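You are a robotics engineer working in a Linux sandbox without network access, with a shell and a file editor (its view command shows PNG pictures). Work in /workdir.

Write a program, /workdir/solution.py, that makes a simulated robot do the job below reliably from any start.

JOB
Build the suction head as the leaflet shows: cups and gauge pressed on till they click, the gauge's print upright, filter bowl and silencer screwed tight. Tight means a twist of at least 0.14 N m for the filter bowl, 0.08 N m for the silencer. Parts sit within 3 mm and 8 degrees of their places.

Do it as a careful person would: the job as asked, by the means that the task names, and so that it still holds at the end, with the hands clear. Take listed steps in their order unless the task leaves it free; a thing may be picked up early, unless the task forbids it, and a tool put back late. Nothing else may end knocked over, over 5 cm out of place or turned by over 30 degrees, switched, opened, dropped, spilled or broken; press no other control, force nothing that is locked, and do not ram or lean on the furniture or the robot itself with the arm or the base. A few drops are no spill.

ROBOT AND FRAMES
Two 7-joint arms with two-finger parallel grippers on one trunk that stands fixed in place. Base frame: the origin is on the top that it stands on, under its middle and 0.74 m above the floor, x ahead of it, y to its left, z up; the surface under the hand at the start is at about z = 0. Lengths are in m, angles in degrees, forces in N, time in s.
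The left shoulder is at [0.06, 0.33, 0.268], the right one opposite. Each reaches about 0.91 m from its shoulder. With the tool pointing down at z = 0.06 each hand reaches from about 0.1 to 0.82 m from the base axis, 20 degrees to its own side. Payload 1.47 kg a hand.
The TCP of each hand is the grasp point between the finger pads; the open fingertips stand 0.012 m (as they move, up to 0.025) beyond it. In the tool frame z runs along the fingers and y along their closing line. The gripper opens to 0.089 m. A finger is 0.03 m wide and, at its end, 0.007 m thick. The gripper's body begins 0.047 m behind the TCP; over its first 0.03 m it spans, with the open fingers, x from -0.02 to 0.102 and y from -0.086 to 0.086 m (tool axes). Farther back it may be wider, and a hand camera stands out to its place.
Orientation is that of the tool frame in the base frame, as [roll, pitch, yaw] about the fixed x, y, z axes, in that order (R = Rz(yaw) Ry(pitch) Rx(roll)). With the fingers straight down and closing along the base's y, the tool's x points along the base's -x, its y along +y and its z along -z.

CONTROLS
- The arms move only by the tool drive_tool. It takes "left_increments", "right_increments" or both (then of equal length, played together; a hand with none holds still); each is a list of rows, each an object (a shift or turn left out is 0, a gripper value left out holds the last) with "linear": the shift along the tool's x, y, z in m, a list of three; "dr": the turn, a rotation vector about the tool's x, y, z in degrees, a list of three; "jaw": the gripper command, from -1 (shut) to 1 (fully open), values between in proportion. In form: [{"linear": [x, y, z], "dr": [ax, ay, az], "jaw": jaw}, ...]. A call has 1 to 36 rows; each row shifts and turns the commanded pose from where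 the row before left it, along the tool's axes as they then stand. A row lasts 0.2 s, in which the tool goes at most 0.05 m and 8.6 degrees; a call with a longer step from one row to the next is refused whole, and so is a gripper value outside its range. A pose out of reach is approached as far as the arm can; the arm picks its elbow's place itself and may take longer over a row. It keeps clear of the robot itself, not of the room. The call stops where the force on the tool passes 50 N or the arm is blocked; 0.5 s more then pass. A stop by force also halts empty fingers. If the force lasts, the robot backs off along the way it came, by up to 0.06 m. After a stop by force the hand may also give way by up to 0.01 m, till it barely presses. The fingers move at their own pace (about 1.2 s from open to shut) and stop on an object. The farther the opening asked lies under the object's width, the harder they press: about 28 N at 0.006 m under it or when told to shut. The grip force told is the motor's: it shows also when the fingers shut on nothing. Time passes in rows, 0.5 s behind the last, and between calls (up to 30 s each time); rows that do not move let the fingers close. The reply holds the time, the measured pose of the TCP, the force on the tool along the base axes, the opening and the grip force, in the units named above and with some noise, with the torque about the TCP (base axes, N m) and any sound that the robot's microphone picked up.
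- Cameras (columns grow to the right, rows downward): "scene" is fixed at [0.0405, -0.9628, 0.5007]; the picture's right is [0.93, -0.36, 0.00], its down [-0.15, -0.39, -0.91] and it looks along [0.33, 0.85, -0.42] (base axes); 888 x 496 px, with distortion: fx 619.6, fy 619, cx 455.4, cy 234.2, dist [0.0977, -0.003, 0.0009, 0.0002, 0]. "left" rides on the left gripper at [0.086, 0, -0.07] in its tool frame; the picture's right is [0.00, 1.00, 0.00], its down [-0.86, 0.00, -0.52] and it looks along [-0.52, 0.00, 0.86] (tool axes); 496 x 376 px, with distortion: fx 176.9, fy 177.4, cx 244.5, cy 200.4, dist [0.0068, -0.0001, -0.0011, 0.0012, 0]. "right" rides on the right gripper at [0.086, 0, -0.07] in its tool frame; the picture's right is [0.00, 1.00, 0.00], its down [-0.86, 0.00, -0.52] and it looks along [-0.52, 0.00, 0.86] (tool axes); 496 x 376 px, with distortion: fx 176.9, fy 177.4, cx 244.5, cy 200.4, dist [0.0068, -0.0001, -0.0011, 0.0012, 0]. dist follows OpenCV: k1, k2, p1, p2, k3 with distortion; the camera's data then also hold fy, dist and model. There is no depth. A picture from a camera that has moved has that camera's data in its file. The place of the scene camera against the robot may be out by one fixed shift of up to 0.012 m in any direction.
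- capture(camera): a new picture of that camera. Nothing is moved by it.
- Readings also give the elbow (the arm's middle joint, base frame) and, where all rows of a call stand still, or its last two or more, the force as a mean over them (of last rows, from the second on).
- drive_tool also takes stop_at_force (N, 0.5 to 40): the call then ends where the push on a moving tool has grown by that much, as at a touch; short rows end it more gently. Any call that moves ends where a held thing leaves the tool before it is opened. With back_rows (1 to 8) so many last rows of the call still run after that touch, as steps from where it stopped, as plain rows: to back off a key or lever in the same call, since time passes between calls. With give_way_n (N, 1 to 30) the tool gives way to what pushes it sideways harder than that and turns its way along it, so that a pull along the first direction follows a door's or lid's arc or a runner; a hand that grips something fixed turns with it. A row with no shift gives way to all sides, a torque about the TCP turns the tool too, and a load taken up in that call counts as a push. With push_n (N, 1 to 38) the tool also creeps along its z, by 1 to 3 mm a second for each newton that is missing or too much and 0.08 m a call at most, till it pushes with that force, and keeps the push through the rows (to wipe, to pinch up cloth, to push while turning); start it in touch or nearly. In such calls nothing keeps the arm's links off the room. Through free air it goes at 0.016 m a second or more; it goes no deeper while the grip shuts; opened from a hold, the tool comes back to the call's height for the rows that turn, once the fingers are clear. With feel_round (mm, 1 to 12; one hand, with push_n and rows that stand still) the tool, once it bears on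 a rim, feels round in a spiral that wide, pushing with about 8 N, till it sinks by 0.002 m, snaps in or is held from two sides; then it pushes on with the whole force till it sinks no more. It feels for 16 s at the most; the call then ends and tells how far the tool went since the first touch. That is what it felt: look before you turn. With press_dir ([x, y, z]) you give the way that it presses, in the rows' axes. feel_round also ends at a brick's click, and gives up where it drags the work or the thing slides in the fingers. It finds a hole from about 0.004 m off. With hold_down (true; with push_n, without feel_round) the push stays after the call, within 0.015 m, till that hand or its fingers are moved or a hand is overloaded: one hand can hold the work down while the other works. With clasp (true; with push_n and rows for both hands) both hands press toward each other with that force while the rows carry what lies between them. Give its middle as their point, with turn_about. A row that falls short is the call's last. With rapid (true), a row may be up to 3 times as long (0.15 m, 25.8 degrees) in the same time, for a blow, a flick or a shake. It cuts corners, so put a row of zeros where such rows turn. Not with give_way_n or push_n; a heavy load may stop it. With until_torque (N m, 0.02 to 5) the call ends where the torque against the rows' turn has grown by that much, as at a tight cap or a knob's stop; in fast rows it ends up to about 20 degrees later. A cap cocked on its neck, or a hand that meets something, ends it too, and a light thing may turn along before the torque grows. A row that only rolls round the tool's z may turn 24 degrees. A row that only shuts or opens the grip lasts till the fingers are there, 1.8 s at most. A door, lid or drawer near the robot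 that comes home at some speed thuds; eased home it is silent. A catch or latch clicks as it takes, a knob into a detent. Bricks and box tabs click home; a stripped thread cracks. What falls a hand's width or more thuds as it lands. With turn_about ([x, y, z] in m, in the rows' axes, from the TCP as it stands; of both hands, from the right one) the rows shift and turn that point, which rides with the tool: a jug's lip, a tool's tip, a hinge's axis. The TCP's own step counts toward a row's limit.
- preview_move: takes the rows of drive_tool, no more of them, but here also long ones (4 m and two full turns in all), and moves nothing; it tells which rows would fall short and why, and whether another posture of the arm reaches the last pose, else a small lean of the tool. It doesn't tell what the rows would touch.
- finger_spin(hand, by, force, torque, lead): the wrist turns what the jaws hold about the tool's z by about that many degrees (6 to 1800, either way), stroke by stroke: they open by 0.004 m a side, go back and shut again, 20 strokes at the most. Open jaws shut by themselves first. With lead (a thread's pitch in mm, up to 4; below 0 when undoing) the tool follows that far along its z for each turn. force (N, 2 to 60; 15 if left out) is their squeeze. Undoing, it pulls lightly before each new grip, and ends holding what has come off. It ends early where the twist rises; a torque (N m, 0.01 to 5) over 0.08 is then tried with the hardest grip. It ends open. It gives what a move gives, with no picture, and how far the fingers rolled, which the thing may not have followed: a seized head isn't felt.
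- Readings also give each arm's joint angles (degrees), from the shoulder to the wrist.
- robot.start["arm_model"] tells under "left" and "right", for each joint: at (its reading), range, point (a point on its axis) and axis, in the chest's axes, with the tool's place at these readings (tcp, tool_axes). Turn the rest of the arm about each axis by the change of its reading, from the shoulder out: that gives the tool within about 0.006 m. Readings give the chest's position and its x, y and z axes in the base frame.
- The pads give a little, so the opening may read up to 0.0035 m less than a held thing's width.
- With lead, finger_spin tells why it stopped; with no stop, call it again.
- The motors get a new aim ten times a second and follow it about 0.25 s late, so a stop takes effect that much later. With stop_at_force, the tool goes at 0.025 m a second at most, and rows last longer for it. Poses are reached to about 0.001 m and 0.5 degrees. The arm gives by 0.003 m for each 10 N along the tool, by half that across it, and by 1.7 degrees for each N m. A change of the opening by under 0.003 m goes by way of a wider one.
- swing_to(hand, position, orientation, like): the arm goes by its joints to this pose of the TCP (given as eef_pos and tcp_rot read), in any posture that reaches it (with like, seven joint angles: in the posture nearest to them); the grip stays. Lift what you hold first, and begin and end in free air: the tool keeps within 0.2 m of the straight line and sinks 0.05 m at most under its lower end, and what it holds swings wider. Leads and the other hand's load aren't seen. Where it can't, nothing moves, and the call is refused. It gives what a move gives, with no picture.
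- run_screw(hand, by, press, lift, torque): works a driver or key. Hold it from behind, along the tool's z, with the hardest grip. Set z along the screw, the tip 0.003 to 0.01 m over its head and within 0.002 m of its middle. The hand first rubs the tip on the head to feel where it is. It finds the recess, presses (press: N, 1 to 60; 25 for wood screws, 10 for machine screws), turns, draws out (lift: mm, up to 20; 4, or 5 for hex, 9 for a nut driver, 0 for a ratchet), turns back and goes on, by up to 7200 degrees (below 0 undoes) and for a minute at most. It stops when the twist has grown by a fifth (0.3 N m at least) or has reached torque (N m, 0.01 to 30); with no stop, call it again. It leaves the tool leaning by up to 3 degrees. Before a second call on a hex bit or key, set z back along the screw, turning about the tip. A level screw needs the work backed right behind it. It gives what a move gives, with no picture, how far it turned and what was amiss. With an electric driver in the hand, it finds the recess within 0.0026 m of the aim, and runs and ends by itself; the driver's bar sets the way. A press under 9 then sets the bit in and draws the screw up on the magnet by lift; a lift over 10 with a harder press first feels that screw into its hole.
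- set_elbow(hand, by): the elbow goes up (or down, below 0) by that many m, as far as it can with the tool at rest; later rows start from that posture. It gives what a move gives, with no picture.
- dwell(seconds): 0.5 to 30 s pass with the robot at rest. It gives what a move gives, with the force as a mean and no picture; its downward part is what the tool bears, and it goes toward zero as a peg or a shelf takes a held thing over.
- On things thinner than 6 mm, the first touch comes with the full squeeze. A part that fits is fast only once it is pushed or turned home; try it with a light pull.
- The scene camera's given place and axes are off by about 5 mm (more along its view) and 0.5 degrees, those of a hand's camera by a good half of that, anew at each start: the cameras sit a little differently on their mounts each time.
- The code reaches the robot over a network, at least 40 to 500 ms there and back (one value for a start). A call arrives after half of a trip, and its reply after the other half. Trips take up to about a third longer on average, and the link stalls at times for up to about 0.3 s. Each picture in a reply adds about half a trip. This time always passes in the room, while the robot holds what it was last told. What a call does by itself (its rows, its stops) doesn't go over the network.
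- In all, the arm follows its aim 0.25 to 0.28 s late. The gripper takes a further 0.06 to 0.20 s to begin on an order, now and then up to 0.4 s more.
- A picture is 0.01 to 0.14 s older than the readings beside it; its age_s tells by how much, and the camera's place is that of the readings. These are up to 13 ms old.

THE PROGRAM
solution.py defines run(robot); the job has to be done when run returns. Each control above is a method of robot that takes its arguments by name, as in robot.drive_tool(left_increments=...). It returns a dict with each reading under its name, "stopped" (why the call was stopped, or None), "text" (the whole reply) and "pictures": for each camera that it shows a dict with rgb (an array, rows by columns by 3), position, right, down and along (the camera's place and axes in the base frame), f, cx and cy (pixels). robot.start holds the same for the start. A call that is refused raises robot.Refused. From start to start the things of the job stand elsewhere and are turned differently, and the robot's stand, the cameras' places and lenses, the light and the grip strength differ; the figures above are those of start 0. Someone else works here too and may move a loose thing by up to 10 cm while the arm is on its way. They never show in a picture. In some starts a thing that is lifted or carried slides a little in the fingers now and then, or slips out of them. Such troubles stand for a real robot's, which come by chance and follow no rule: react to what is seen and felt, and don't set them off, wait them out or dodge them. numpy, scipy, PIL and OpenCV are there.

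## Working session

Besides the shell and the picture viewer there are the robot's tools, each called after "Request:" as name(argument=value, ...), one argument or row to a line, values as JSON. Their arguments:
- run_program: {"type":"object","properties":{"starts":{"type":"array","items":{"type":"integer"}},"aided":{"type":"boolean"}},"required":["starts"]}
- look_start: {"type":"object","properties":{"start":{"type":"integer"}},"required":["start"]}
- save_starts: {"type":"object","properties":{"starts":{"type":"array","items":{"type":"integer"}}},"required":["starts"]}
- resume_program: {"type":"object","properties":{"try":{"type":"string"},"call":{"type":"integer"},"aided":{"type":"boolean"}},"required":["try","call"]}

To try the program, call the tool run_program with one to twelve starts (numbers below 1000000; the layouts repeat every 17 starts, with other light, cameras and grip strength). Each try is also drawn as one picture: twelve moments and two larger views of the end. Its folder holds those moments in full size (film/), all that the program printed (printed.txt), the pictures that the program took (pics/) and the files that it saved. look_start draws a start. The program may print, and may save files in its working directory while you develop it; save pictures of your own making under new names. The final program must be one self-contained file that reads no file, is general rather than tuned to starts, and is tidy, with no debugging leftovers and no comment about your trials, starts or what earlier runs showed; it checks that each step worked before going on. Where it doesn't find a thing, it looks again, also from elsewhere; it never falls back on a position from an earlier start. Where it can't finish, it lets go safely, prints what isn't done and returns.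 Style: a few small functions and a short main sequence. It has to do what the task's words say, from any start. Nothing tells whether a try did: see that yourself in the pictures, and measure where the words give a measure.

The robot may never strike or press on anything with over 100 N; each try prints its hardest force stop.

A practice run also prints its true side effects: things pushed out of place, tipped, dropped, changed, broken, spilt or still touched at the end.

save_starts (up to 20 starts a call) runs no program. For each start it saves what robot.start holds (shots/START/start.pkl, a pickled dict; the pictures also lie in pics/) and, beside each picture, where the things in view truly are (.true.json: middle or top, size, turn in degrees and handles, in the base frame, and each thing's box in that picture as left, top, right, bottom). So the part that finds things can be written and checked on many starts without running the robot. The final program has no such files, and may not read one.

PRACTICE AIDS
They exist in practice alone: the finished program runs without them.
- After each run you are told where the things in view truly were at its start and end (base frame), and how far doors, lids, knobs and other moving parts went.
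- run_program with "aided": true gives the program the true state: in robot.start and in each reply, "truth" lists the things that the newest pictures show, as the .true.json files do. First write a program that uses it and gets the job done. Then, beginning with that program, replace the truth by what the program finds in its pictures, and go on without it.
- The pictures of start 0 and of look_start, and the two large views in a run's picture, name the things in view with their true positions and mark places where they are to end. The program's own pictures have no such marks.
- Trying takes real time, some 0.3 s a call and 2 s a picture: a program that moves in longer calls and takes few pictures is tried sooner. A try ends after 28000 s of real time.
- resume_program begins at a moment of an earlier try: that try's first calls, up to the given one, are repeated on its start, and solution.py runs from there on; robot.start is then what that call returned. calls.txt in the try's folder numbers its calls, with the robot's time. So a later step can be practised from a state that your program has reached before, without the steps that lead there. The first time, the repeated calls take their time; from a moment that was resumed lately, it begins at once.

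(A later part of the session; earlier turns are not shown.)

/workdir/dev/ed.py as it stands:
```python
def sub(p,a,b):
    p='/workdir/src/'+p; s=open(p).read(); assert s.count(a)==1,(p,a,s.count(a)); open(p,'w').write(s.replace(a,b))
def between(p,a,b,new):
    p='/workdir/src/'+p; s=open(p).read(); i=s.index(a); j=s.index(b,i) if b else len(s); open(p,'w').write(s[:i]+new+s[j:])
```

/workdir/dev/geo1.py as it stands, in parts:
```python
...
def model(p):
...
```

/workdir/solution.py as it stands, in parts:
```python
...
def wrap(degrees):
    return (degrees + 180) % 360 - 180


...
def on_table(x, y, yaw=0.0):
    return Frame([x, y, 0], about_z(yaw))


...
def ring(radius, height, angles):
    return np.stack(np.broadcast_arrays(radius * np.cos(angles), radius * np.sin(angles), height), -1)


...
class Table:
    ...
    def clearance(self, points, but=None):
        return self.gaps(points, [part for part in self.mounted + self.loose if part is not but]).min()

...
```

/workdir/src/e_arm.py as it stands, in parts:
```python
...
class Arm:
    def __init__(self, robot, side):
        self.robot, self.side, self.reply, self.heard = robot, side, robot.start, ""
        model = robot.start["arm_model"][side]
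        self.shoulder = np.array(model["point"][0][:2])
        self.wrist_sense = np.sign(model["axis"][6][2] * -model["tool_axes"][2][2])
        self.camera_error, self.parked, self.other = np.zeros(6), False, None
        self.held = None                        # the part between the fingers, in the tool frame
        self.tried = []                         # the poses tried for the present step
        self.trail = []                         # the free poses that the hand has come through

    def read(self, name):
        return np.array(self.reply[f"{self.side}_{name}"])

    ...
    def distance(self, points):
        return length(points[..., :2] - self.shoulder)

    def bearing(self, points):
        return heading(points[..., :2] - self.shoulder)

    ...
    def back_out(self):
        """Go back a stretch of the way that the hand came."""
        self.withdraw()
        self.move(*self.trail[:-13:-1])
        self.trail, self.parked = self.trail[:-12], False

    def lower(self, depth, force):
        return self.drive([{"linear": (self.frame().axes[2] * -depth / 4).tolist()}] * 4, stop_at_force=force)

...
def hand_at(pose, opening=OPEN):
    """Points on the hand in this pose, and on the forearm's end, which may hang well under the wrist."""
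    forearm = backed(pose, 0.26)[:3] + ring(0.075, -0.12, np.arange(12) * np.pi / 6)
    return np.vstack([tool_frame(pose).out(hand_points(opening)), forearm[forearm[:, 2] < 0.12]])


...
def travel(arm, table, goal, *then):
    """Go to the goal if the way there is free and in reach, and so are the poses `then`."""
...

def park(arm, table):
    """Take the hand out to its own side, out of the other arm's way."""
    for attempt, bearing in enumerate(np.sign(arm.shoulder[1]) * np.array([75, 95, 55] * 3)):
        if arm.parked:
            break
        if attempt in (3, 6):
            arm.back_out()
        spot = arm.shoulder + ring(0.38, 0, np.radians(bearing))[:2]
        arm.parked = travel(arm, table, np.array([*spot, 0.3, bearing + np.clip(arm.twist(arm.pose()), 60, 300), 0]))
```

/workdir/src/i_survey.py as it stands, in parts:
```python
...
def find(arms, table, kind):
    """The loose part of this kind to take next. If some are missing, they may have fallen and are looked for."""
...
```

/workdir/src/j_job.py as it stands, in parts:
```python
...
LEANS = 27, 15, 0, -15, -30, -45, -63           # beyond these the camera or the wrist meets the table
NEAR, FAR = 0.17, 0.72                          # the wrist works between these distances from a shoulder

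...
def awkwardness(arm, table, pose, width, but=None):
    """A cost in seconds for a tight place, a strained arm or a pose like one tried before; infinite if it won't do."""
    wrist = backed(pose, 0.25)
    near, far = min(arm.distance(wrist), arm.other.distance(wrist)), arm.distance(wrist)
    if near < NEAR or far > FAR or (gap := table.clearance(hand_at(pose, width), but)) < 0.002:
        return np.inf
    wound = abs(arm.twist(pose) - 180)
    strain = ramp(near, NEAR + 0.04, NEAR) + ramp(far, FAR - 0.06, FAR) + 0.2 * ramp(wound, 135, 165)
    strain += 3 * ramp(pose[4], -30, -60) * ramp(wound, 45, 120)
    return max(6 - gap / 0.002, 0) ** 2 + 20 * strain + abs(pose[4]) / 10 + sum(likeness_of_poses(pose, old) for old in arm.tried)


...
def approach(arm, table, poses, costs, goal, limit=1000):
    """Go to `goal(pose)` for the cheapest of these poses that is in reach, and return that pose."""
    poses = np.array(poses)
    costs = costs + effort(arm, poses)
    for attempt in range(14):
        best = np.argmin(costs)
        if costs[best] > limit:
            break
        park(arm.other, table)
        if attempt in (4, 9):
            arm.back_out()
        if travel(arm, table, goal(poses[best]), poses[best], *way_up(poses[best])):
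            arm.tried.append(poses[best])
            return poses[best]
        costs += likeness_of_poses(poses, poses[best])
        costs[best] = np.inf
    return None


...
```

View /workdir/runs/015_start1022/film.png

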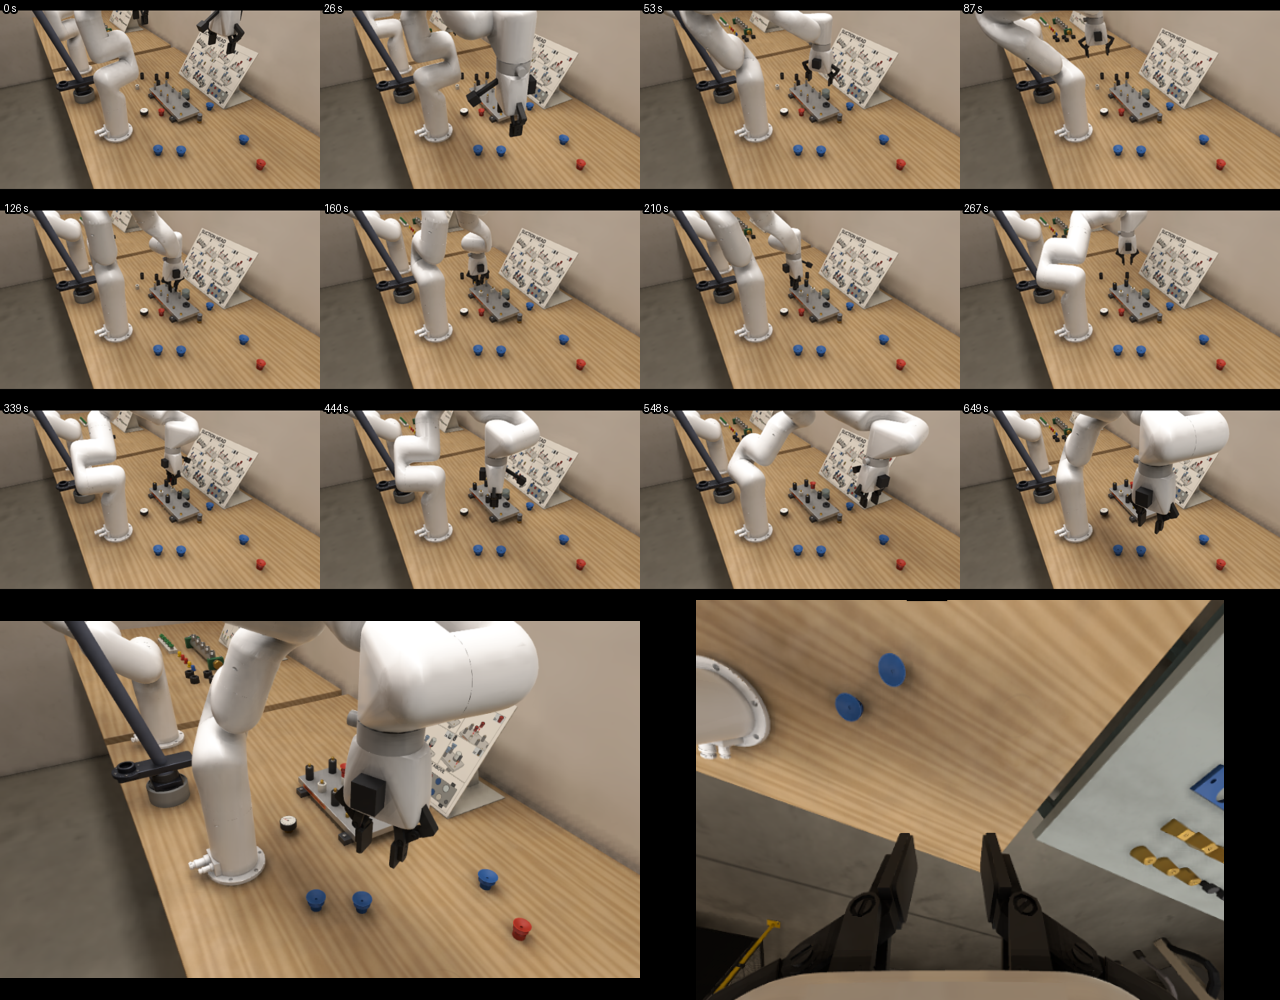

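```bash
cd /workdir; python - <<'E'
import pickle,numpy as np
start,calls=pickle.load(open('runs/015_start1022/log.pkl','rb'))
for k in list(range(196,228))+list(range(272,278))+list(range(528,534)):
    n,kw,r=calls[k]
    rows=kw.get('right_increments') or kw.get('left_increments') or []
    side='R' if 'right_increments' in kw else 'L' if 'left_increments' in kw else ''
    if n=='preview_move': print(k,n,side,len(rows),r.get('text',r)[:330].replace('\n',' '))
    else: print(k,n,side,len(rows),r.get('right_eef_pos'),r.get('right_tcp_rot'),r.get('right_joint angles'))
E
```

```text
196 drive_tool R 4 [0.2763, -0.3164, 0.1747] [179.9, -0.3, -27.4] [96.6, 48.0, -123.3, 147.5, -138.6, -69.5, 152.7]
197 preview_move R 11 every row is in reach
198 drive_tool R 9 [0.3986, -0.2152, 0.1125] [179.9, 0.3, 3.8] [78.5, 46.6, -84.1, 122.6, -127.0, -64.5, 143.2]
199 drive_tool R 1 [0.3995, -0.2144, 0.1022] [-179.9, -0.2, 3.2] [78.1, 46.8, -83.0, 123.6, -125.5, -63.0, 142.7]
200 drive_tool R 1 [0.4004, -0.2152, 0.1023] [180.0, -0.2, 3.2] [77.8, 46.9, -83.0, 123.4, -125.5, -63.0, 142.7]
201 drive_tool R 1 [0.3993, -0.2153, 0.1029] [-179.8, 0.2, 3.7] [77.5, 46.8, -82.7, 123.2, -125.8, -63.4, 142.2]
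202 drive_tool R 4 [0.3998, -0.2151, 0.0891] [-179.5, 0.0, 3.7] [76.3, 47.1, -80.8, 124.2, -124.0, -61.6, 140.9]
203 drive_tool R 1 [0.3993, -0.2145, 0.0901] [-180.0, 0.2, 3.7] [76.7, 47.5, -81.0, 123.9, -124.4, -62.0, 141.5]
204 drive_tool R 3 [0.4001, -0.2154, 0.1743] [-179.9, 0.2, 3.7] [81.8, 44.9, -91.9, 117.6, -132.2, -72.2, 146.7]
205 preview_move R 29 right hand would fall short: row 13, 14, 15, 16, 17, 18, 19, 20, 21, 22, 23, 24, 25, 26, 27, 28, 29 (row 13: joint 6, 7 at its end (1 is at the shoulder); short by 0.023 m and 7.0 degrees; another posture of the arm reaches the last pose)
206 preview_move R 20 right hand would fall short: row 15, 16, 17, 20 (row 15: joint 6 at its end (1 is at the shoulder); short by 0.016 m and 2.0 degrees; another posture of the arm reaches the last pose)
207 preview_move R 20 right hand would fall short: row 15, 16, 17, 20 (row 15: joint 6, 7 at its end (1 is at the shoulder); short by 0.02 m and 1.0 degrees; another posture of the arm reaches the last pose)
208 preview_move R 28 right hand would fall short: row 23, 24, 25, 28 (row 23: joint 6 at its end (1 is at the shoulder); short by 0.016 m and 4.0 degrees; another posture of the arm reaches the last pose)
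209 drive_tool R 12 [0.2891, -0.3065, 0.176] [180.0, -0.1, -6.3] [100.0, 42.1, -121.1, 144.0, -141.2, -66.5, 139.6]
210 preview_move R 21 right hand would fall short: row 12, 13, 14, 15, 16, 17, 18, 19, 20, 21 (row 12: joint 6, 7 at its end (1 is at the shoulder); short by 0.006 m and 1.0 degrees; another posture of the arm reaches the last pose)
211 preview_move R 18 right hand would fall short: row 13, 14, 15, 18 (row 13: joint 6 at its end (1 is at the shoulder); short by 0.016 m and 1.0 degrees; another posture of the arm reaches the last pose)
212 preview_move R 33 right hand would fall short: row 12, 13, 14, 15, 16, 17, 18, 19, 20, 21, 22, 23, 24, 25, 26, 27, 28, 29, 30, 31, 32, 33 (row 12: joint 6, 7 at its end (1 is at the shoulder); short by 0.008 m and 3.0 degrees; another posture of the arm reaches the last pose)
213 preview_move R 23 right hand would fall short: row 18, 19, 20, 23 (row 18: joint 6 at its end (1 is at the shoulder); short by 0.016 m and 3.0 degrees; another posture of the arm reaches the last pose)
214 preview_move R 32 right hand would fall short: row 27, 28, 29, 32 (row 27: joint 6 at its end (1 is at the shoulder); short by 0.016 m and 5.0 degrees; another posture of the arm reaches the last pose)
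215 drive_tool R 12 [0.3356, -0.2449, 0.1738] [179.9, 0.0, 57.3] [104.8, 23.1, -103.1, 130.3, -153.4, -58.2, 108.5]
216 preview_move R 33 right hand would fall short: row 20, 21, 22, 23, 24, 25, 26, 27, 28, 29, 30, 31, 32, 33 (row 20: joint 6, 7 at its end (1 is at the shoulder); short by 0.009 m and 3.0 degrees; another posture of the arm reaches the last pose)
217 preview_move R 19 right hand would fall short: row 14, 15, 16, 19 (row 14: joint 6 at its end (1 is at the shoulder); short by 0.016 m and 2.0 degrees; another posture of the arm reaches the last pose)
218 preview_move R 33 right hand would fall short: row 15, 16, 17, 18, 19, 20, 21, 22, 23, 24, 25, 26, 27, 28, 29, 30, 31, 32, 33 (row 15: joint 6, 7 at its end (1 is at the shoulder); short by 0.014 m and 8.0 degrees; another posture of the arm reaches the last pose)
219 preview_move R 26 right hand would fall short: row 20, 21, 22, 23, 24, 25, 26 (row 20: joint 6, 7 at its end (1 is at the shoulder); short by 0.013 m and 2.0 degrees; another posture of the arm reaches the last pose)
220 preview_move R 19 right hand would fall short: row 14, 15, 16, 19 (row 14: joint 6 at its end (1 is at the shoulder); short by 0.018 m and 0.0 degrees; another posture of the arm reaches the last pose)
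221 capture  0 None None None
222 preview_move R 17 every row is in reach
223 drive_tool R 17 [0.254, -0.4705, 0.2015] [179.8, 0.1, -36.2] [70.3, 29.9, -125.7, 137.4, -153.5, -63.8, 144.5]
224 capture  0 None None None
225 preview_move R 10 every row is in reach
226 drive_tool R 10 [0.4466, -0.6123, 0.2008] [179.9, 0.0, -36.2] [-0.9, 49.0, -67.8, 78.8, -135.2, -81.2, 148.6]
227 capture  0 None None None
272 drive_tool R 10 [0.4485, -0.614, 0.1989] [179.8, 0.0, -36.1] [-0.9, 50.3, -69.1, 78.2, -133.7, -81.9, 147.9]
273 capture  0 None None None
274 preview_move R 10 right hand would fall short: row 5, 6, 7, 10 (row 5: joint 6, 7 at its end (1 is at the shoulder); short by 0.022 m and 4.0 degrees; another posture of the arm reaches the last pose)
275 preview_move R 13 right hand would fall short: row 8, 9, 10, 13 (row 8: joint 6 at its end (1 is at the shoulder); short by 0.018 m and 5.0 degrees; another posture of the arm reaches the last pose)
276 preview_move R 19 right hand would fall short: row 7, 8, 9, 10, 11, 12, 13, 14, 15, 16, 17, 18, 19 (row 7: joint 6, 7 at its end (1 is at the shoulder); short by 0.004 m and 2.0 degrees; another posture of the arm reaches the last pose)
277 preview_move R 21 right hand would fall short: row 15, 16, 17, 18, 21 (row 15: joint 6 at its end (1 is at the shoulder); short by 0.006 m and 3.0 degrees; another posture of the arm reaches the last pose)
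528 drive_tool R 11 [0.1854, -0.7111, 0.2] [179.8, -0.3, 48.0] [-19.5, 37.2, -77.3, 103.0, -141.3, -72.2, 24.4]
529 capture  0 None None None
530 preview_move R 13 right hand would fall short: row 8, 9, 10, 13 (row 8: joint 6 at its end (1 is at the shoulder); short by 0.017 m and 2.0 degrees; another posture of the arm reaches the last pose)
531 preview_move R 13 right hand would fall short: row 8, 9, 10, 13 (row 8: joint 6 at its end (1 is at the shoulder); short by 0.018 m and 2.0 degrees; another posture of the arm reaches the last pose)
532 preview_move R 21 right hand would fall short: row 16, 17, 18, 21 (row 16: joint 6 at its end (1 is at the shoulder); short by 0.015 m and 5.0 degrees; another posture of the arm reaches the last pose)
533 preview_move R 30 right hand would fall short: row 23, 24, 25, 26, 27, 28, 29, 30 (row 23: joint 6, 7 at its end (1 is at the shoulder); short by 0.013 m and 7.0 degrees; another posture of the arm reaches the last pose)
```

```bash
cd /workdir; python - <<'E'
import pickle,numpy as np,glob
start,calls=pickle.load(open('runs/015_start1022/log.pkl','rb'))
print(start['arm_model']['right']['range'], start['right_joint angles'])
last=None
for k,(n,kw,r) in enumerate(calls[:198]):
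    if 'right_increments' in kw and n=='drive_tool':
        q=np.array(r['right_joint angles'])
        if last is None or abs(q-last).max()>12: print(k,len(kw['right_increments']),r['right_eef_pos'],r['right_tcp_rot'],q.tolist(),r['right_elbow'])
        last=q
for f in sorted(glob.glob('runs/01[2-5]*/log.pkl')):
    start,calls=pickle.load(open(f,'rb'))
    out=[]
    for s in('left','right'):
        Q=np.array([r[s+'_joint angles'] for n,kw,r in calls if s+'_joint angles' in r])
        out.append(f"{s} q5 {Q[:,4].min():.0f}..{Q[:,4].max():.0f} q6 {Q[:,5].min():.0f}..{Q[:,5].max():.0f} q3 {Q[:,2].min():.0f}..{Q[:,2].max():.0f} q1 {Q[:,0].min():.0f}..{Q[:,0].max():.0f}")
    print(f.split('/')[1],' | '.join(out))
E
grep -l swing_to src_v*/*.py dev/*.py runs/*/solution.py 2>/dev/null | head
```

```text
[[-175.0, 175.0], [-116.0, 118.0], [-175.0, 175.0], [-3.0, 181.0], [-175.0, 175.0], [-95.0, 178.0], [-175.0, 175.0]] [-71.3, -18.7, 39.6, 106.5, 11.8, 88.1, 146.4]
3 12 [0.1557, -0.6974, 0.3012] [179.9, 0.1, 164.9] [-85.8, -19.6, 8.8, 124.3, 3.2, 75.1, 116.8] [0.0633, -0.2789, 0.5613]
28 17 [0.3703, -0.2106, 0.1733] [179.8, -0.2, -124.2] [-40.3, -41.7, 55.9, 146.3, 37.1, 65.7, 114.3] [-0.0435, -0.187, 0.5086]
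31 16 [0.3679, -0.2733, 0.1749] [-179.8, 0.0, -44.3] [-25.9, -33.4, 34.4, 151.4, 21.5, 58.8, 36.6] [-0.0387, -0.248, 0.5366]
34 16 [0.3677, -0.3317, 0.1749] [-179.9, 0.0, 34.5] [-14.5, -29.5, 13.6, 152.8, 8.1, 56.4, -41.6] [-0.032, -0.2927, 0.5466]
40 12 [0.2188, -0.6086, 0.2312] [-180.0, 0.2, 30.0] [-33.7, -32.4, -23.0, 143.7, -13.4, 67.2, -78.1] [-0.0459, -0.2829, 0.5407]
43 22 [0.2198, -0.1504, 0.2312] [-179.9, 0.0, 138.2] [25.6, -51.4, 17.9, 154.7, 14.3, 75.8, -104.8] [-0.1231, -0.3991, 0.4899]
46 31 [0.5134, -0.6586, 0.2266] [-179.6, 0.1, -5.9] [-31.6, 17.7, -5.2, 94.6, 2.0, 68.1, -31.3] [0.1757, -0.4081, 0.5324]
49 14 [0.5304, -0.2318, 0.2269] [179.9, 0.0, 41.8] [-4.9, 2.2, 16.9, 114.7, -0.8, 63.1, -29.3] [0.1219, -0.3193, 0.5584]
52 16 [0.1328, -0.5586, 0.233] [179.7, -0.1, 18.0] [-42.9, -53.8, -22.8, 154.4, -18.7, 77.5, -70.7] [-0.1046, -0.2047, 0.4762]
55 7 [0.2216, -0.5067, 0.2294] [-179.9, 0.1, 42.0] [-28.6, -50.8, -15.0, 155.3, -12.1, 75.0, -77.0] [-0.1168, -0.2517, 0.4933]
58 14 [0.273, -0.0923, 0.2318] [-180.0, -0.1, 78.2] [6.0, -37.8, 35.5, 143.3, 22.3, 70.3, -50.6] [-0.0869, -0.3129, 0.527]
61 9 [0.1575, -0.0182, 0.1053] [179.9, 0.0, 87.4] [15.5, -28.8, 59.5, 153.8, 34.3, 47.2, -40.6] [-0.0665, -0.319, 0.5373]
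65 1 [0.1606, -0.018, 0.0313] [180.0, -0.3, 87.3] [-8.1, -9.7, 84.9, 157.6, 23.6, 24.8, -32.2] [0.0237, -0.2726, 0.5583]
67 4 [0.1595, -0.0191, 0.1747] [-180.0, -0.4, 87.3] [18.7, -38.4, 49.5, 148.3, 32.4, 62.7, -42.2] [-0.1005, -0.3407, 0.5164]
69 13 [0.4083, -0.2136, 0.1146] [180.0, 0.2, 78.8] [-8.4, -10.1, 27.3, 147.2, 6.6, 42.0, -65.2] [0.0589, -0.3042, 0.5641]
76 3 [0.4044, -0.2143, 0.1731] [179.9, -0.4, 78.1] [-6.3, -18.3, 23.9, 143.6, 9.5, 53.3, -67.2] [0.0154, -0.3013, 0.5624]
78 10 [0.2772, -0.0471, 0.1084] [-179.8, 0.0, 82.6] [5.7, -14.7, 47.6, 149.3, 16.5, 42.1, -42.8] [0.0162, -0.2966, 0.5602]
82 1 [0.2768, -0.0456, 0.0306] [179.6, 0.1, 83.1] [1.1, 5.4, 50.0, 152.2, -10.8, 24.6, -22.3] [0.1208, -0.2902, 0.5576]
84 4 [0.2747, -0.0447, 0.1767] [-179.9, 0.2, 83.1] [5.4, -25.5, 45.1, 143.3, 21.2, 57.4, -47.4] [-0.0328, -0.3028, 0.5463]
86 9 [0.3373, -0.2162, 0.1114] [180.0, -0.2, 82.6] [-3.0, -25.1, 27.1, 159.9, 16.4, 43.9, -72.8] [-0.0224, -0.3033, 0.552]
91 3 [0.334, -0.2139, 0.1752] [179.7, 0.3, 83.0] [-0.9, -33.9, 23.2, 154.3, 14.5, 58.1, -72.1] [-0.0646, -0.308, 0.5382]
93 8 [0.3899, -0.0801, 0.1153] [-179.9, -0.1, 82.1] [-1.3, -0.9, 38.4, 138.1, 1.0, 42.6, -45.7] [0.0969, -0.2996, 0.5611]
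99 4 [0.3912, -0.0839, 0.1768] [179.8, 0.2, 81.6] [-4.6, -9.6, 40.3, 133.7, 7.3, 53.8, -50.7] [0.0559, -0.295, 0.5622]
101 7 [0.4035, -0.1497, 0.1342] [180.0, 0.0, 57.9] [-9.6, -9.5, 37.1, 141.9, 7.9, 46.0, -36.3] [0.0594, -0.2981, 0.5647]
107 3 [0.4033, -0.1496, 0.1767] [179.8, -0.1, 57.5] [-8.2, -14.7, 34.7, 138.6, 10.2, 53.9, -37.9] [0.0299, -0.2948, 0.5621]
109 10 [0.3495, 0.0467, 0.1151] [-179.7, 0.1, 52.5] [6.1, 14.4, 47.7, 124.6, -14.2, 46.6, 10.2] [0.1625, -0.2804, 0.545]
115 4 [0.347, 0.0434, 0.1742] [179.8, 0.1, 52.5] [1.7, 6.0, 52.0, 121.7, -6.0, 54.9, 4.5] [0.1232, -0.2873, 0.5547]
117 10 [0.3329, -0.1511, 0.1376] [-179.9, 0.0, 3.3] [-6.3, -26.1, 39.8, 152.6, 21.6, 50.1, 13.0] [-0.0294, -0.2845, 0.5498]
126 3 [0.3324, -0.1479, 0.1762] [-179.9, -0.4, 2.0] [-3.9, -30.4, 35.8, 149.1, 20.4, 57.6, 14.8] [-0.0482, -0.2908, 0.5423]
128 9 [0.4159, -0.0095, 0.1133] [-179.9, 0.3, -17.9] [-9.0, 17.2, 52.8, 123.6, -18.3, 47.3, 73.1] [0.1822, -0.3048, 0.5409]
135 4 [0.4187, -0.0135, 0.174] [-180.0, 0.0, -18.2] [-13.1, 9.0, 56.5, 120.1, -9.1, 55.2, 66.4] [0.141, -0.3015, 0.5561]
137 10 [0.4067, -0.2437, 0.1737] [-179.6, -0.1, -7.5] [-21.6, -21.7, 34.0, 144.3, 15.1, 54.7, 9.1] [0.006, -0.279, 0.5583]
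140 23 [0.4557, -0.0672, 0.0997] [180.0, 27.0, 124.9] [1.7, 21.1, 45.5, 120.7, -48.9, 61.3, -48.0] [0.1996, -0.2858, 0.5287]
147 4 [0.4535, -0.0664, 0.176] [180.0, 26.9, 125.0] [-0.4, 11.1, 48.1, 118.0, -38.1, 66.5, -58.0] [0.1538, -0.2928, 0.5521]
149 19 [0.3336, 0.037, 0.0443] [179.8, -62.9, 53.6] [9.3, 59.1, 42.1, 154.3, 1.4, -82.7, -39.7] [0.3244, -0.2529, 0.3857]
152 5 [0.2927, -0.017, 0.1739] [179.8, -62.9, 53.9] [28.8, 0.8, 24.0, 178.9, -0.7, -62.5, -0.5] [0.0947, -0.2874, 0.5598]
155 13 [0.4841, -0.0207, 0.1179] [179.8, -0.1, 65.8] [50.7, 51.1, -30.6, 65.2, -155.1, -69.6, 135.3] [0.2408, -0.1489, 0.4188]
163 4 [0.4837, -0.0225, 0.1752] [179.9, 0.1, 66.0] [51.4, 49.8, -35.4, 59.2, -153.2, -78.2, 134.9] [0.2413, -0.1504, 0.423]
165 10 [0.4055, -0.282, 0.1393] [180.0, 0.1, 53.1] [46.8, 15.9, -45.8, 118.1, -165.6, -51.7, 119.9] [0.1643, -0.2717, 0.5397]
170 3 [0.4045, -0.2812, 0.1763] [-180.0, 0.0, 52.6] [47.9, 11.9, -45.5, 115.3, -169.9, -56.7, 124.8] [0.1503, -0.2842, 0.5491]
172 13 [0.3433, 0.0476, 0.1147] [179.8, -0.2, 53.4] [82.1, 44.0, -47.8, 87.7, -145.2, -63.8, 153.3] [0.1303, -0.1101, 0.452]
179 4 [0.3411, 0.0494, 0.173] [-179.8, 0.3, 52.9] [82.7, 41.4, -50.2, 82.2, -147.6, -71.9, 156.3] [0.1297, -0.1171, 0.4669]
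181 12 [0.3381, -0.2816, 0.1363] [179.7, 0.2, 55.1] [94.7, 7.9, -89.7, 132.9, -169.7, -47.4, 123.0] [0.1074, -0.284, 0.5589]
185 5 [0.3357, -0.2822, 0.0747] [-179.7, -0.6, 55.3] [71.0, 17.5, -71.7, 138.2, -152.2, -39.4, 102.8] [0.1399, -0.2485, 0.5446]
187 3 [0.3345, -0.2837, 0.1768] [179.9, -0.7, 55.4] [103.9, 21.9, -109.6, 132.3, -154.7, -57.6, 103.5] [0.0854, -0.2288, 0.5444]
189 16 [0.2743, -0.3161, 0.1037] [179.8, 0.1, -27.4] [92.1, 43.5, -111.7, 154.2, -130.7, -57.2, 148.5] [0.1011, -0.1398, 0.4953]
196 4 [0.2763, -0.3164, 0.1747] [179.9, -0.3, -27.4] [96.6, 48.0, -123.3, 147.5, -138.6, -69.5, 152.7] [0.0827, -0.128, 0.4874]
012_start0 left q5 -76..27 q6 31..109 q3 -95..16 q1 -23..112 | right q5 -43..54 q6 22..94 q3 -60..39 q1 -38..88
012_start1 left q5 -44..20 q6 22..89 q3 -56..16 q1 -28..66 | right q5 -90..16 q6 22..105 q3 -90..32 q1 -42..102
012_start10 left q5 -33..19 q6 25..86 q3 -54..23 q1 -27..67 | right q5 -75..40 q6 24..112 q3 -121..59 q1 -29..175
012_start12 left q5 -18..40 q6 24..84 q3 -41..30 q1 -41..66 | right q5 -74..20 q6 23..110 q3 -116..34 q1 -52..176
012_start4 left q5 -28..11 q6 54..88 q3 -52..20 q1 -28..55 | right q5 -38..84 q6 11..89 q3 -31..137 q1 -149..41
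013_start13 left q5 -175..16 q6 -95..118 q3 -139..50 q1 -32..165 | right q5 -61..60 q6 -30..116 q3 -124..60 q1 -32..166
013_start16 left q5 -71..95 q6 -8..110 q3 -105..56 q1 -65..162 | right q5 -89..44 q6 12..125 q3 -122..32 q1 -23..146
013_start2 left q5 -41..18 q6 65..93 q3 -58..14 q1 9..79 | right q5 -123..86 q6 24..100 q3 -141..106 q1 -74..171
013_start4 left q5 -85..70 q6 2..119 q3 -100..53 q1 -31..172 | right q5 -31..80 q6 22..81 q3 -39..76 q1 -77..79
013_start7 left q5 -83..21 q6 21..97 q3 -115..22 q1 12..175 | right q5 -95..35 q6 19..138 q3 -16..150 q1 -175..32
013_start8 left q5 -74..34 q6 22..116 q3 -116..39 q1 -44..140 | right q5 -46..107 q6 13..98 q3 -57..70 q1 -98..98
014_start12 left q5 -16..26 q6 24..83 q3 -32..36 q1 -42..42 | right q5 -55..-0 q6 48..110 q3 -89..-13 q1 3..113
014_start14 left q5 -74..71 q6 24..113 q3 -122..18 q1 -28..167 | right q5 -90..43 q6 -34..112 q3 -109..20 q1 -1..153
014_start3 left q5 -72..174 q6 -36..89 q3 -131..45 q1 -47..166 | right q5 -39..100 q6 12..91 q3 -150..18 q1 -12..134
014_start5 left q5 -133..65 q6 -46..98 q3 -135..59 q1 -88..164 | right q5 -162..104 q6 -80..86 q3 -137..20 q1 -22..122
014_start6 left q5 -81..54 q6 25..112 q3 -106..50 q1 -99..175 | right q5 -165..52 q6 -94..115 q3 -134..135 q1 -175..135
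014_start9 left q5 -57..23 q6 23..83 q3 -74..63 q1 -36..88 | right q5 -54..135 q6 4..138 q3 -166..-28 q1 11..175
015_start1017 left q5 -22..19 q6 21..85 q3 -42..43 q1 -29..65 | right q5 -90..49 q6 28..112 q3 -98..13 q1 -20..152
015_start1018 left q5 -48..26 q6 24..90 q3 -58..12 q1 -22..73 | right q5 -36..22 q6 23..87 q3 -56..25 q1 -32..79
015_start1019 left q5 -72..40 q6 23..122 q3 -152..22 q1 -26..175 | right q5 -53..38 q6 24..90 q3 -58..5 q1 1..90
015_start1020 left q5 -90..23 q6 50..130 q3 -104..14 q1 -21..169 | right q5 -43..26 q6 21..94 q3 -68..57 q1 -54..89
015_start1021 left q5 -62..25 q6 11..97 q3 -99..7 q1 -5..122 | right q5 -85..28 q6 22..105 q3 -85..29 q1 -19..103
015_start1022 left q5 -44..23 q6 67..96 q3 -57..8 q1 11..87 | right q5 -170..37 q6 -84..78 q3 -135..85 q1 -86..112
015_start1023 left q5 -82..58 q6 32..123 q3 -151..-41 q1 35..175 | right q5 -59..56 q6 13..117 q3 -96..22 q1 -6..142
015_start1024 left q5 -76..20 q6 27..92 q3 -117..24 q1 28..175 | right q5 -46..70 q6 22..98 q3 -150..-3 q1 2..154
015_start1025 left q5 -80..9 q6 24..114 q3 -110..35 q1 -28..162 | right q5 -32..37 q6 32..90 q3 -20..53 q1 -62..50
```

```bash
cd /workdir; cat > dev/joints.py <<'E'
import pickle,sys,glob
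f=glob.glob(f'/workdir/runs/{sys.argv[1]}*/log.pkl')[0]
start,calls=pickle.load(open(f,'rb'))
for k in range(int(sys.argv[2]),int(sys.argv[3])):
    n,kw,r=calls[k]
    s='right' if 'right_increments' in kw else 'left' if 'left_increments' in kw else kw.get('hand')
    if n=='capture': continue
    rows=kw.get(f'{s}_increments',[])
    if n=='preview_move' or 'refused' in r: print(k+1,n[:7],s,len(rows),r.get('text',r.get('refused'))[:200].replace('\n',' '))
    else:
        t=r['text']; i=t.find('out of reach')
        print(k+1,n[:5],s,len(rows),r[s+'_eef_pos'],r[s+'_tcp_rot'],[round(x) for x in r[s+'_joint angles']],r['stopped'] or '',t[max(i-60,0):i+160].replace('\n',' ') if i>=0 else '')
E
python dev/joints.py 015_start1017 270 312; echo; python dev/joints.py 015_start1024 205 236
```

```text
271 drive left 1 [0.4067, 0.0181, 0.1016] [-179.9, 0.0, -161.9] [32, 10, 10, 128, -2, 43, -118]  
272 drive left 3 [0.4058, 0.0176, 0.1779] [-179.9, 0.0, -161.9] [32, 2, 10, 123, 0, 55, -119]  
273 preview left 22 every row is in reach
274 drive left 27 [0.1608, 0.6988, 0.3026] [-179.9, 0.3, -44.8] [-23, -27, -42, 123, -19, 78, -102]  
275 preview right 15 right hand would fall short: row 13 (row 13: joint 4 at its end (1 is at the shoulder); short by 0.006 m and 0.0 degrees; another posture of the arm reaches the last pose)
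276 preview right 25 every row is in reach
277 drive right 27 [0.2309, -0.3483, 0.1064] [-179.9, 0.0, -21.4] [19, -72, -35, 180, -35, 72, 40]  
278 drive right 1 [0.2308, -0.3483, 0.1063] [-179.9, 0.0, -21.4] [19, -72, -35, 180, -35, 72, 40]  
280 drive right 1 [0.2315, -0.3506, 0.0647] [-179.7, 0.2, -21.5] [34, -86, -68, 181, -68, 86, 56]  
281 drive right 1 [0.2324, -0.3507, 0.0376] [179.6, -0.1, -21.5] [38, -110, -90, 181, -90, 111, 61]  7, 60.9] right_elbow: [-0.1223, -0.5405, 0.1651] right hand out of reach, approached as far as the arm can: row 1 (row 1: joint 4 at its end (1 is at the shoulder); short by 0.009 m and 0.0 degrees) right joints allow a 
282 drive right 4 [0.2356, -0.3492, 0.1746] [-179.9, -0.2, -21.6] [57, -96, -44, 166, -46, 106, 69]  
284 preview right 15 right hand would fall short: row 13 (row 13: joint 2, 4 at its end (1 is at the shoulder); short by 0.011 m and 0.0 degrees; another posture of the arm reaches the last pose)
285 preview right 15 right hand would fall short: row 13 (row 13: joint 4 at its end (1 is at the shoulder); short by 0.005 m and 0.0 degrees; another posture of the arm reaches the last pose)
286 preview right 24 right hand would fall short: row 22 (row 22: joint 2, 4 at its end (1 is at the shoulder); short by 0.009 m and 0.0 degrees; another posture of the arm reaches the last pose)
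287 preview right 21 every row is in reach
288 drive right 19 [0.2293, -0.3554, 0.1054] [179.7, -0.4, -126.5] [29, -80, -48, 178, -47, 82, 154]  
289 drive right 1 [0.2295, -0.3554, 0.1057] [179.9, -0.4, -126.4] [29, -81, -47, 178, -47, 82, 154]  
291 drive right 1 [0.2296, -0.3489, 0.067] [179.7, 0.5, -126.6] [35, -90, -68, 181, -68, 89, 162]  
292 drive right 1 [0.2318, -0.3482, 0.0647] [-179.8, -0.1, -126.6] [36, -88, -69, 181, -69, 88, 164]  
293 drive right 1 [0.2306, -0.3483, 0.0646] [-179.8, 0.0, -126.6] [36, -89, -69, 181, -69, 88, 163]  
294 drive right 1 [0.232, -0.3494, 0.0647] [179.8, -0.3, -126.1] [37, -88, -69, 180, -69, 88, 163]  
295 drive right 1 [0.2324, -0.3498, 0.0357] [179.8, -0.1, -126.5] [38, -107, -90, 181, -90, 107, 166]  4, 165.6] right_elbow: [-0.1283, -0.542, 0.1817] right hand out of reach, approached as far as the arm can: row 1 (row 1: the arm would meet the robot's body; short by 0.006 m and 0.0 degrees) right joints allow a turn a
296 drive right 4 [0.2337, -0.3502, 0.1746] [-179.9, -0.1, -126.5] [46, -88, -40, 168, -40, 98, 165]  
298 preview right 13 every row is in reach
299 drive right 11 [0.2314, -0.3467, 0.1056] [179.8, 0.4, -81.2] [41, -92, -56, 177, -56, 94, 120]  
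300 drive right 1 [0.2314, -0.3466, 0.1057] [179.9, 0.3, -81.2] [41, -92, -56, 177, -56, 93, 120]  
302 drive right 1 [0.2306, -0.3496, 0.0652] [179.8, 0.0, -81.7] [36, -90, -69, 181, -69, 90, 119]  
303 drive right 1 [0.233, -0.3487, 0.039] [179.9, -0.2, -81.7] [39, -112, -90, 181, -90, 112, 122]  6, 121.7] right_elbow: [-0.1187, -0.5422, 0.158] right hand out of reach, approached as far as the arm can: row 1 (row 1: joint 4 at its end (1 is at the shoulder); short by 0.009 m and 0.0 degrees) right joints allow a 
304 drive right 4 [0.2319, -0.3507, 0.1772] [-179.8, -0.2, -81.3] [57, -97, -43, 166, -45, 107, 129]  
306 preview right 24 right hand would fall short: row 22 (row 22: the arm would meet the robot's body; short by 0.006 m and 0.0 degrees; another posture of the arm reaches the last pose)
307 preview right 32 right hand would fall short: row 30 (row 30: the arm would meet the robot's body; short by 0.008 m and 0.0 degrees; another posture of the arm reaches the last pose)
308 preview right 11 right hand would fall short: row 9 (row 9: the arm would meet the robot's body; short by 0.004 m and 0.0 degrees; another posture of the arm reaches the last pose)
309 preview right 33 every row is in reach
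310 drive right 33 [0.2349, -0.3576, 0.1031] [-179.5, -0.4, 128.3] [45, -98, -61, 175, -61, 101, -88]  
311 drive right 1 [0.235, -0.3576, 0.1032] [-179.7, -0.2, 128.2] [45, -98, -61, 175, -61, 101, -88]  

206 drive right 1 [0.3691, -0.0072, 0.1032] [180.0, 0.0, -58.4] [125, 58, -90, 126, 63, 72, 61]  
207 drive right 4 [0.3682, -0.0071, 0.0894] [-179.8, 0.1, -58.4] [125, 58, -88, 127, 64, 70, 61] stopped in row 4 (right hand): the force on the tool changed by as much as was asked; the commanded pose now lies on the row's line, as far along as the tool got 
208 drive right 1 [0.368, -0.0057, 0.0906] [-179.8, 0.0, -58.4] [125, 58, -88, 127, 64, 70, 61]  
209 drive right 3 [0.3672, -0.0061, 0.175] [-179.9, 0.0, -58.4] [128, 55, -100, 123, 55, 79, 64]  
210 drive left 12 [0.2245, 0.0568, 0.1745] [-179.9, 0.1, -144.3] [124, -51, -57, 148, -44, 72, -48]  71.8, -48.4] left_elbow: [0.2128, 0.4797, 0.4736] left hand out of reach, approached as far as the arm can: row 2 (row 2: the arm would meet the other arm; short by 0.013 m and 3.0 degrees) right_eef_pos: [0.3673, -0.006
211 drive left 18 [0.2357, 0.126, 0.1751] [-179.9, 11.4, -64.0] [99, -38, -43, 149, -26, 75, 11]   74.7, 10.8] left_elbow: [0.1188, 0.4701, 0.5238] left hand out of reach, approached as far as the arm can: row 18 (row 18: the arm would meet the other arm; short by 0.011 m and 1.0 degrees) right_eef_pos: [0.3673, -0.0
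212 preview right 15 every row is in reach
213 drive right 13 [0.649, -0.1629, 0.1025] [179.9, -0.2, -119.2] [64, 67, -78, 85, 66, 81, 102]  
214 drive right 1 [0.649, -0.1631, 0.1029] [179.9, -0.2, -119.2] [64, 67, -78, 85, 66, 81, 102]  
216 drive right 1 [0.65, -0.1632, 0.0665] [179.9, -0.2, -119.3] [63, 69, -75, 86, 67, 77, 102]  
217 drive right 1 [0.6484, -0.1625, 0.0644] [179.9, 0.3, -119.2] [63, 69, -75, 87, 68, 77, 101]  
218 drive right 1 [0.6491, -0.1618, 0.0301] [179.9, -0.2, -119.2] [63, 72, -73, 86, 70, 75, 101]  
219 drive right 1 [0.6493, -0.1621, 0.0302] [-180.0, -0.2, -119.2] [63, 72, -73, 86, 70, 75, 101]  
220 drive left 14 [0.2154, 0.0541, 0.1771] [179.6, 17.1, -60.5] [111, -18, -48, 136, -12, 74, 11]   73.9, 11.3] left_elbow: [0.1157, 0.3701, 0.5585] left hand out of reach, approached as far as the arm can: row 3 (row 3: the arm would meet the other arm; short by 0.032 m and 5.0 degrees) right_eef_pos: [0.6492, -0.162
221 drive left 23 [0.2136, 0.0494, 0.173] [-179.9, 13.1, -78.5] [113, -22, -46, 140, -19, 70, 1]  6, 70.5, 0.7] left_elbow: [0.1267, 0.3865, 0.554] left hand out of reach, approached as far as the arm can: row 20 (row 20: the arm would meet the other arm; short by 0.03 m and 7.0 degrees) right_eef_pos: [0.6493, -0.16
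222 drive right 4 [0.648, -0.1616, 0.172] [-180.0, -0.3, -119.2] [55, 44, -56, 83, 36, 73, 115]  
223 preview right 15 every row is in reach
224 drive right 13 [0.3183, -0.059, 0.1146] [179.9, 0.0, -73.2] [59, -8, -13, 146, -3, 42, 122]  
225 drive right 1 [0.3171, -0.056, 0.1002] [-179.6, -0.2, -73.2] [60, -6, -13, 147, -3, 39, 122]  
226 drive right 1 [0.3193, -0.0554, 0.1024] [180.0, 0.4, -73.6] [59, -6, -13, 146, -2, 39, 121]  
227 drive right 1 [0.3171, -0.0557, 0.101] [179.9, -0.3, -73.1] [59, -6, -13, 146, -2, 40, 122]  
228 drive right 1 [0.3178, -0.0565, 0.101] [-179.7, 0.0, -73.6] [59, -6, -13, 147, -2, 39, 122]  
229 drive right 4 [0.3182, -0.0559, 0.095] [-179.7, 0.0, -73.6] [59, -5, -12, 147, -2, 38, 122] stopped in row 3 (right hand): the force on the tool changed by as much as was asked; the commanded pose now lies on the row's line, as far along as the tool got 
230 drive right 5 [0.3179, -0.056, 0.09] [-179.7, 0.0, -73.6] [59, -4, -12, 147, -2, 37, 122]  
231 drive right 5 [0.3181, -0.0557, 0.0877] [-179.6, 0.1, -73.7] [59, -4, -12, 147, -2, 36, 122]  
232 drive right 1 [0.3181, -0.0557, 0.0877] [-179.6, 0.0, -73.7] [59, -4, -12, 147, -2, 36, 122]  
233 drive right 3 [0.3187, -0.0553, 0.1712] [179.7, 0.1, -73.7] [58, -14, -11, 141, -3, 53, 123]  
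234 drive left 15 [0.2314, 0.0272, 0.1732] [-179.9, 10.2, -84.1] [114, -19, -49, 137, -18, 67, -7]  3, 66.6, -6.8] left_elbow: [0.12, 0.3707, 0.5588] left hand out of reach, approached as far as the arm can: row 1 (row 1: the arm would meet the other arm; short by 0.008 m and 1.0 degrees) right_eef_pos: [0.3214, -0.055
235 drive left 25 [0.2511, 0.0392, 0.1745] [179.4, 0.2, -117.8] [116, -34, -55, 144, -31, 62, -35]  
236 preview right 15 every row is in reach
```

```bash
cd /workdir/dev && cp -r ../src ../src_v3 && python - <<'E'
from ed import *
sub('e_arm.py','''        self.wrist_sense = np.sign(model["axis"][6][2] * -model["tool_axes"][2][2])
''','''        self.base_sense, self.wrist_sense = np.sign([model["axis"][0][2], model["axis"][6][2] * -model["tool_axes"][2][2]])
''')
sub('e_arm.py','''    def lower(self, depth, force):''','''    def is_wound_up(self):
        """Whether the upper arm or the forearm has rolled over, which narrows the reach."""
        return abs(self.read("joint angles")[[2, 4]]).max() > 110

    def unwind(self):
        """Swing the arm into its usual posture, elbow up; the hand ends where it was."""
        pose = self.pose()
        usual = [self.base_sense * self.bearing(pose), -20, 0, 125, 0, 75, self.wrist_sense * wrap(self.twist(pose) - 180)]
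        with suppress(self.robot.Refused):
            self.reply = self.robot.swing_to(hand=self.side, position=self.read("eef_pos").tolist(),
                                             orientation=self.read("tcp_rot").tolist(), like=list(map(float, usual)))

    def lower(self, depth, force):''')
between('e_arm.py','def park(',None,'''def park(arm, table):
    """Take the hand out to a roomy place at its own side, out of the other arm's way, and unwind the arm there."""
    if arm.parked:
        return
    bearings = np.sign(arm.shoulder[1]) * np.array([75, 95, 115, 135, 55])
    spots, twist = ring(0.38, 0.3, np.radians(bearings)) + [*arm.shoulder, 0], np.clip(arm.twist(arm.pose()), 60, 300)
    poses = np.column_stack([spots, bearings + twist, 0 * bearings])
    for _ in range(3):
        if any(travel(arm, table, pose) for pose in sorted(poses, key=lambda pose: -min(table.clearance(hand_at(pose)), 0.15))):
            arm.unwind()
            arm.parked = True
            return
        arm.back_out()


''')
sub('e_arm.py','''        self.trail, self.parked = self.trail[:-12], False
''','''        self.trail = self.trail[:-12]
''')
sub('j_job.py','''        if attempt in (4, 9):
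            arm.back_out()
''','''        if attempt >= 4 or arm.is_wound_up():
            park(arm, table)
''')
sub('j_job.py','NEAR, FAR = 0.17, 0.72 ','NEAR, FAR = 0.18, 0.72 ')
sub('j_job.py','''    near, far = min(arm.distance(wrist), arm.other.distance(wrist)), arm.distance(wrist)
''','''    far = arm.distance(wrist)
    near = np.hypot(min(far, arm.other.distance(wrist)), max(wrist[2] - arm.shoulder_height, 0))
''')
sub('e_arm.py','''        self.shoulder = np.array(model["point"][0][:2])
''','''        self.shoulder, self.shoulder_height = np.array(model["point"][0][:2]), robot.start["chest position"][2]
''')
E
cd /workdir; python - <<'E'
import pickle
start,calls=pickle.load(open('runs/015_start1022/log.pkl','rb'))
print([k for k in start if k!='text']); print(start['chest position'])
for s in ('left','right'): print(start['arm_model'][s]['point'][:2], start['arm_model'][s]['axis'][0])
E
cat src/[a-z]_*.py > /tmp/body.py; cat /tmp/body.py dev/recorder.py > solution.py; cat >> solution.py <<'E'


def _run(robot):
    import pickle
    print(list(robot.start))
    if "arm_model" not in robot.start:
        robot.start["arm_model"] = MODEL
    arms = left, right = Arm(robot, "left"), Arm(robot, "right")
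    left.other, right.other = right, left
    table = Table(on_table(0.37, -0.27, -90), on_table(0.52, -0.27, -90), arms)
    print(right.read("joint angles"), right.pose(), right.is_wound_up())
    park(right, table)
    print(right.reply["text"])
    print(right.read("joint angles"), right.pose(), right.is_wound_up(), right.parked)
    print(travel(right, table, np.array([0.443, -0.754, 0.105, 100, 0]), np.array([0.443, -0.754, 0.03, 100, 0])))
    print(right.read("joint angles"), right.pose(), right.read("width"))
    park(right, table)
    print(right.read("joint angles"), right.pose(), right.read("width"))
E
python - <<'E'
import pickle
start,calls=pickle.load(open('/workdir/runs/015_start1022/log.pkl','rb'))
open('/workdir/solution.py','a').write('\nMODEL='+repr(start['arm_model'])+'\n')
E
python -c "import solution"; sed -n 195,199p runs/015_start1022/calls.txt | cut -c1-150
```

```text
['stopped', 'clock', 'left_eef_pos', 'left_tcp_rot', 'left_contact_force', 'left_ft_torque', 'left_width', 'left_grip_force', 'left_joint angles', 'left_elbow', 'right_eef_pos', 'right_tcp_rot', 'right_contact_force', 'right_ft_torque', 'right_width', 'right_grip_force', 'right_joint angles', 'right_elbow', 'chest position', 'chest axes', 'pictures', 'arm_model']
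[0.0002, -0.0001, 0.2679]
[[0.06, 0.33, 0.0], [0.06, 0.33, 0.0]] [0.0, 0.0, -1.0]
[[0.06, -0.33, 0.0], [0.06, -0.33, 0.0]] [0.0, 0.0, 1.0]
195 333.3 s drive_tool
196 334.7 s drive_tool
197 336.3 s drive_tool
198 336.6 s preview_move
199 339.3 s drive_tool
```

Request:
resume_program(
  try="015_start1022",
  call=205,
)

```text
start 1022: the program ran to its end; ended at 366 s after 9 calls; force stops 0; side effects: none; picture: runs/016_start1022/film.png
truly, at the start (base frame, m): long spacer sleeve middle [0.391, -0.081, 0.019], turned -94.0 degrees; long spacer sleeve middle [0.483, -0.022, 0.019], turned 153.0 degrees; short spacer sleeve middle [0.276, -0.046, 0.012], turned 51.0 degrees; short spacer sleeve middle [0.158, -0.018, 0.012], turned 9.0 degrees; long spacer sleeve middle [0.348, 0.045, 0.019], turned -10.0 degrees; long spacer sleeve middle [0.417, -0.01, 0.019], turned -43.0 degrees; filter element middle [0.104, 0.033, 0.017], turned 24.0 degrees; large suction cup middle [0.154, -0.521, 0.015], turned 134.0 degrees; large suction cup middle [0.481, -0.638, 0.015], turned -153.0 degrees; large suction cup middle [0.228, -0.568, 0.015], turned 40.0 degrees; large suction cup middle [0.507, -0.395, 0.015], turned -29.0 degrees; small suction cup middle [0.28, -0.319, 0.015], turned -96.0 degrees; small suction cup middle [0.443, -0.754, 0.015], turned 112.0 degrees; filter bowl middle [0.457, -0.259, 0.026], turned 160.0 degrees; silencer middle [0.407, -0.448, 0.023], turned -116.0 degrees; vacuum gauge middle [0.209, -0.28, 0.015], turned 153.0 degrees
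truly, at the end (base frame, m): long spacer sleeve middle [0.405, -0.148, 0.053], turned -122.0 degrees; long spacer sleeve middle [0.483, -0.022, 0.019], turned 153.0 degrees; short spacer sleeve middle [0.336, -0.215, 0.046], turned 50.0 degrees; short spacer sleeve middle [0.405, -0.215, 0.046], turned -15.0 degrees; long spacer sleeve middle [0.335, -0.148, 0.053], turned -60.0 degrees; long spacer sleeve middle [0.417, -0.011, 0.019], turned -85.0 degrees; filter element middle [0.104, 0.033, 0.017], turned 24.0 degrees; large suction cup middle [0.154, -0.521, 0.015], turned 134.0 degrees; large suction cup middle [0.481, -0.638, 0.015], turned -153.0 degrees; large suction cup middle [0.228, -0.568, 0.015], turned 40.0 degrees; large suction cup middle [0.507, -0.395, 0.015], turned -29.0 degrees; small suction cup middle [0.28, -0.319, 0.015], turned -96.0 degrees; small suction cup middle [0.443, -0.754, 0.015], turned 112.0 degrees; filter bowl middle [0.457, -0.259, 0.026], turned 160.0 degrees; silencer middle [0.407, -0.448, 0.023], turned -116.0 degrees; vacuum gauge middle [0.209, -0.28, 0.015], turned 153.0 degrees
['stopped', 'text', 'clock', 'left_eef_pos', 'left_tcp_rot', 'left_contact_force', 'left_ft_torque', 'left_width', 'left_grip_force', 'left_joint angles', 'left_elbow', 'right_eef_pos', 'right_tcp_rot', 'right_contact_force', 'right_ft_torque', 'right_width', 'right_grip_force', 'right_joint angles', 'right_elbow', "right joints allow a turn about the tool's z of", 'chest position', 'chest axes', 'pictures', 'arm_model']
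[ 32.1  10.4  13.  115.8  -2.7  54.9  52.6] [4.15300000e-01 1.94000000e-02 1.60800000e-01 1.73906283e+02
 6.00032898e-01] False
clock: 355.1
left_eef_pos: [0.1565, 0.6964, 0.2969]
left_tcp_rot: [179.8, -0.1, 44.9]
left_contact_force: [0.0, 0.0, 0.0]
left_ft_torque: [-0.01, -0.01, -0.02]
left_width: 0.0889
left_grip_force: 0.1
left_joint angles: [11.7, -56.0, -57.1, 121.2, -44.2, 95.4, 10.5]
left_elbow: [-0.1529, 0.416, 0.4537]
right_eef_pos: [0.1594, -0.6954, 0.3017]
right_tcp_rot: [179.6, -0.4, -125.5]
right_contact_force: [-0.6, -0.5, 0.0]
right_ft_torque: [0.01, 0.01, 0.02]
right_width: 0.0415
right_grip_force: 0.0
right_joint angles: [-73.5, -19.4, -0.8, 124.3, -0.9, 75.2, 51.5]
right_elbow: [0.0458, -0.2879, 0.5628]
chest position: [0.0002, -0.0001, 0.2679]
chest axes: [[1.0, 0.0, 0.0], [0.0, 1.0, 0.0], [0.0, 0.0, 1.0]]
[-73.5 -19.4  -0.8 124.3  -0.9  75.2  51.5] [ 0.1594     -0.6954      0.3017     54.49720745 -0.40000975] False True
True
[-56.8  27.3  10.3 101.7  -5.9  51.4  36. ] [ 4.43900000e-01 -7.53800000e-01  1.05300000e-01  1.00000000e+02
 -6.21203032e-18] 0.0415
[-73.2 -19.   -1.5 124.2  -0.6  74.8  32.6] [ 0.1582     -0.6981      0.3006     72.89982547 -0.10000015] 0.0415
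```

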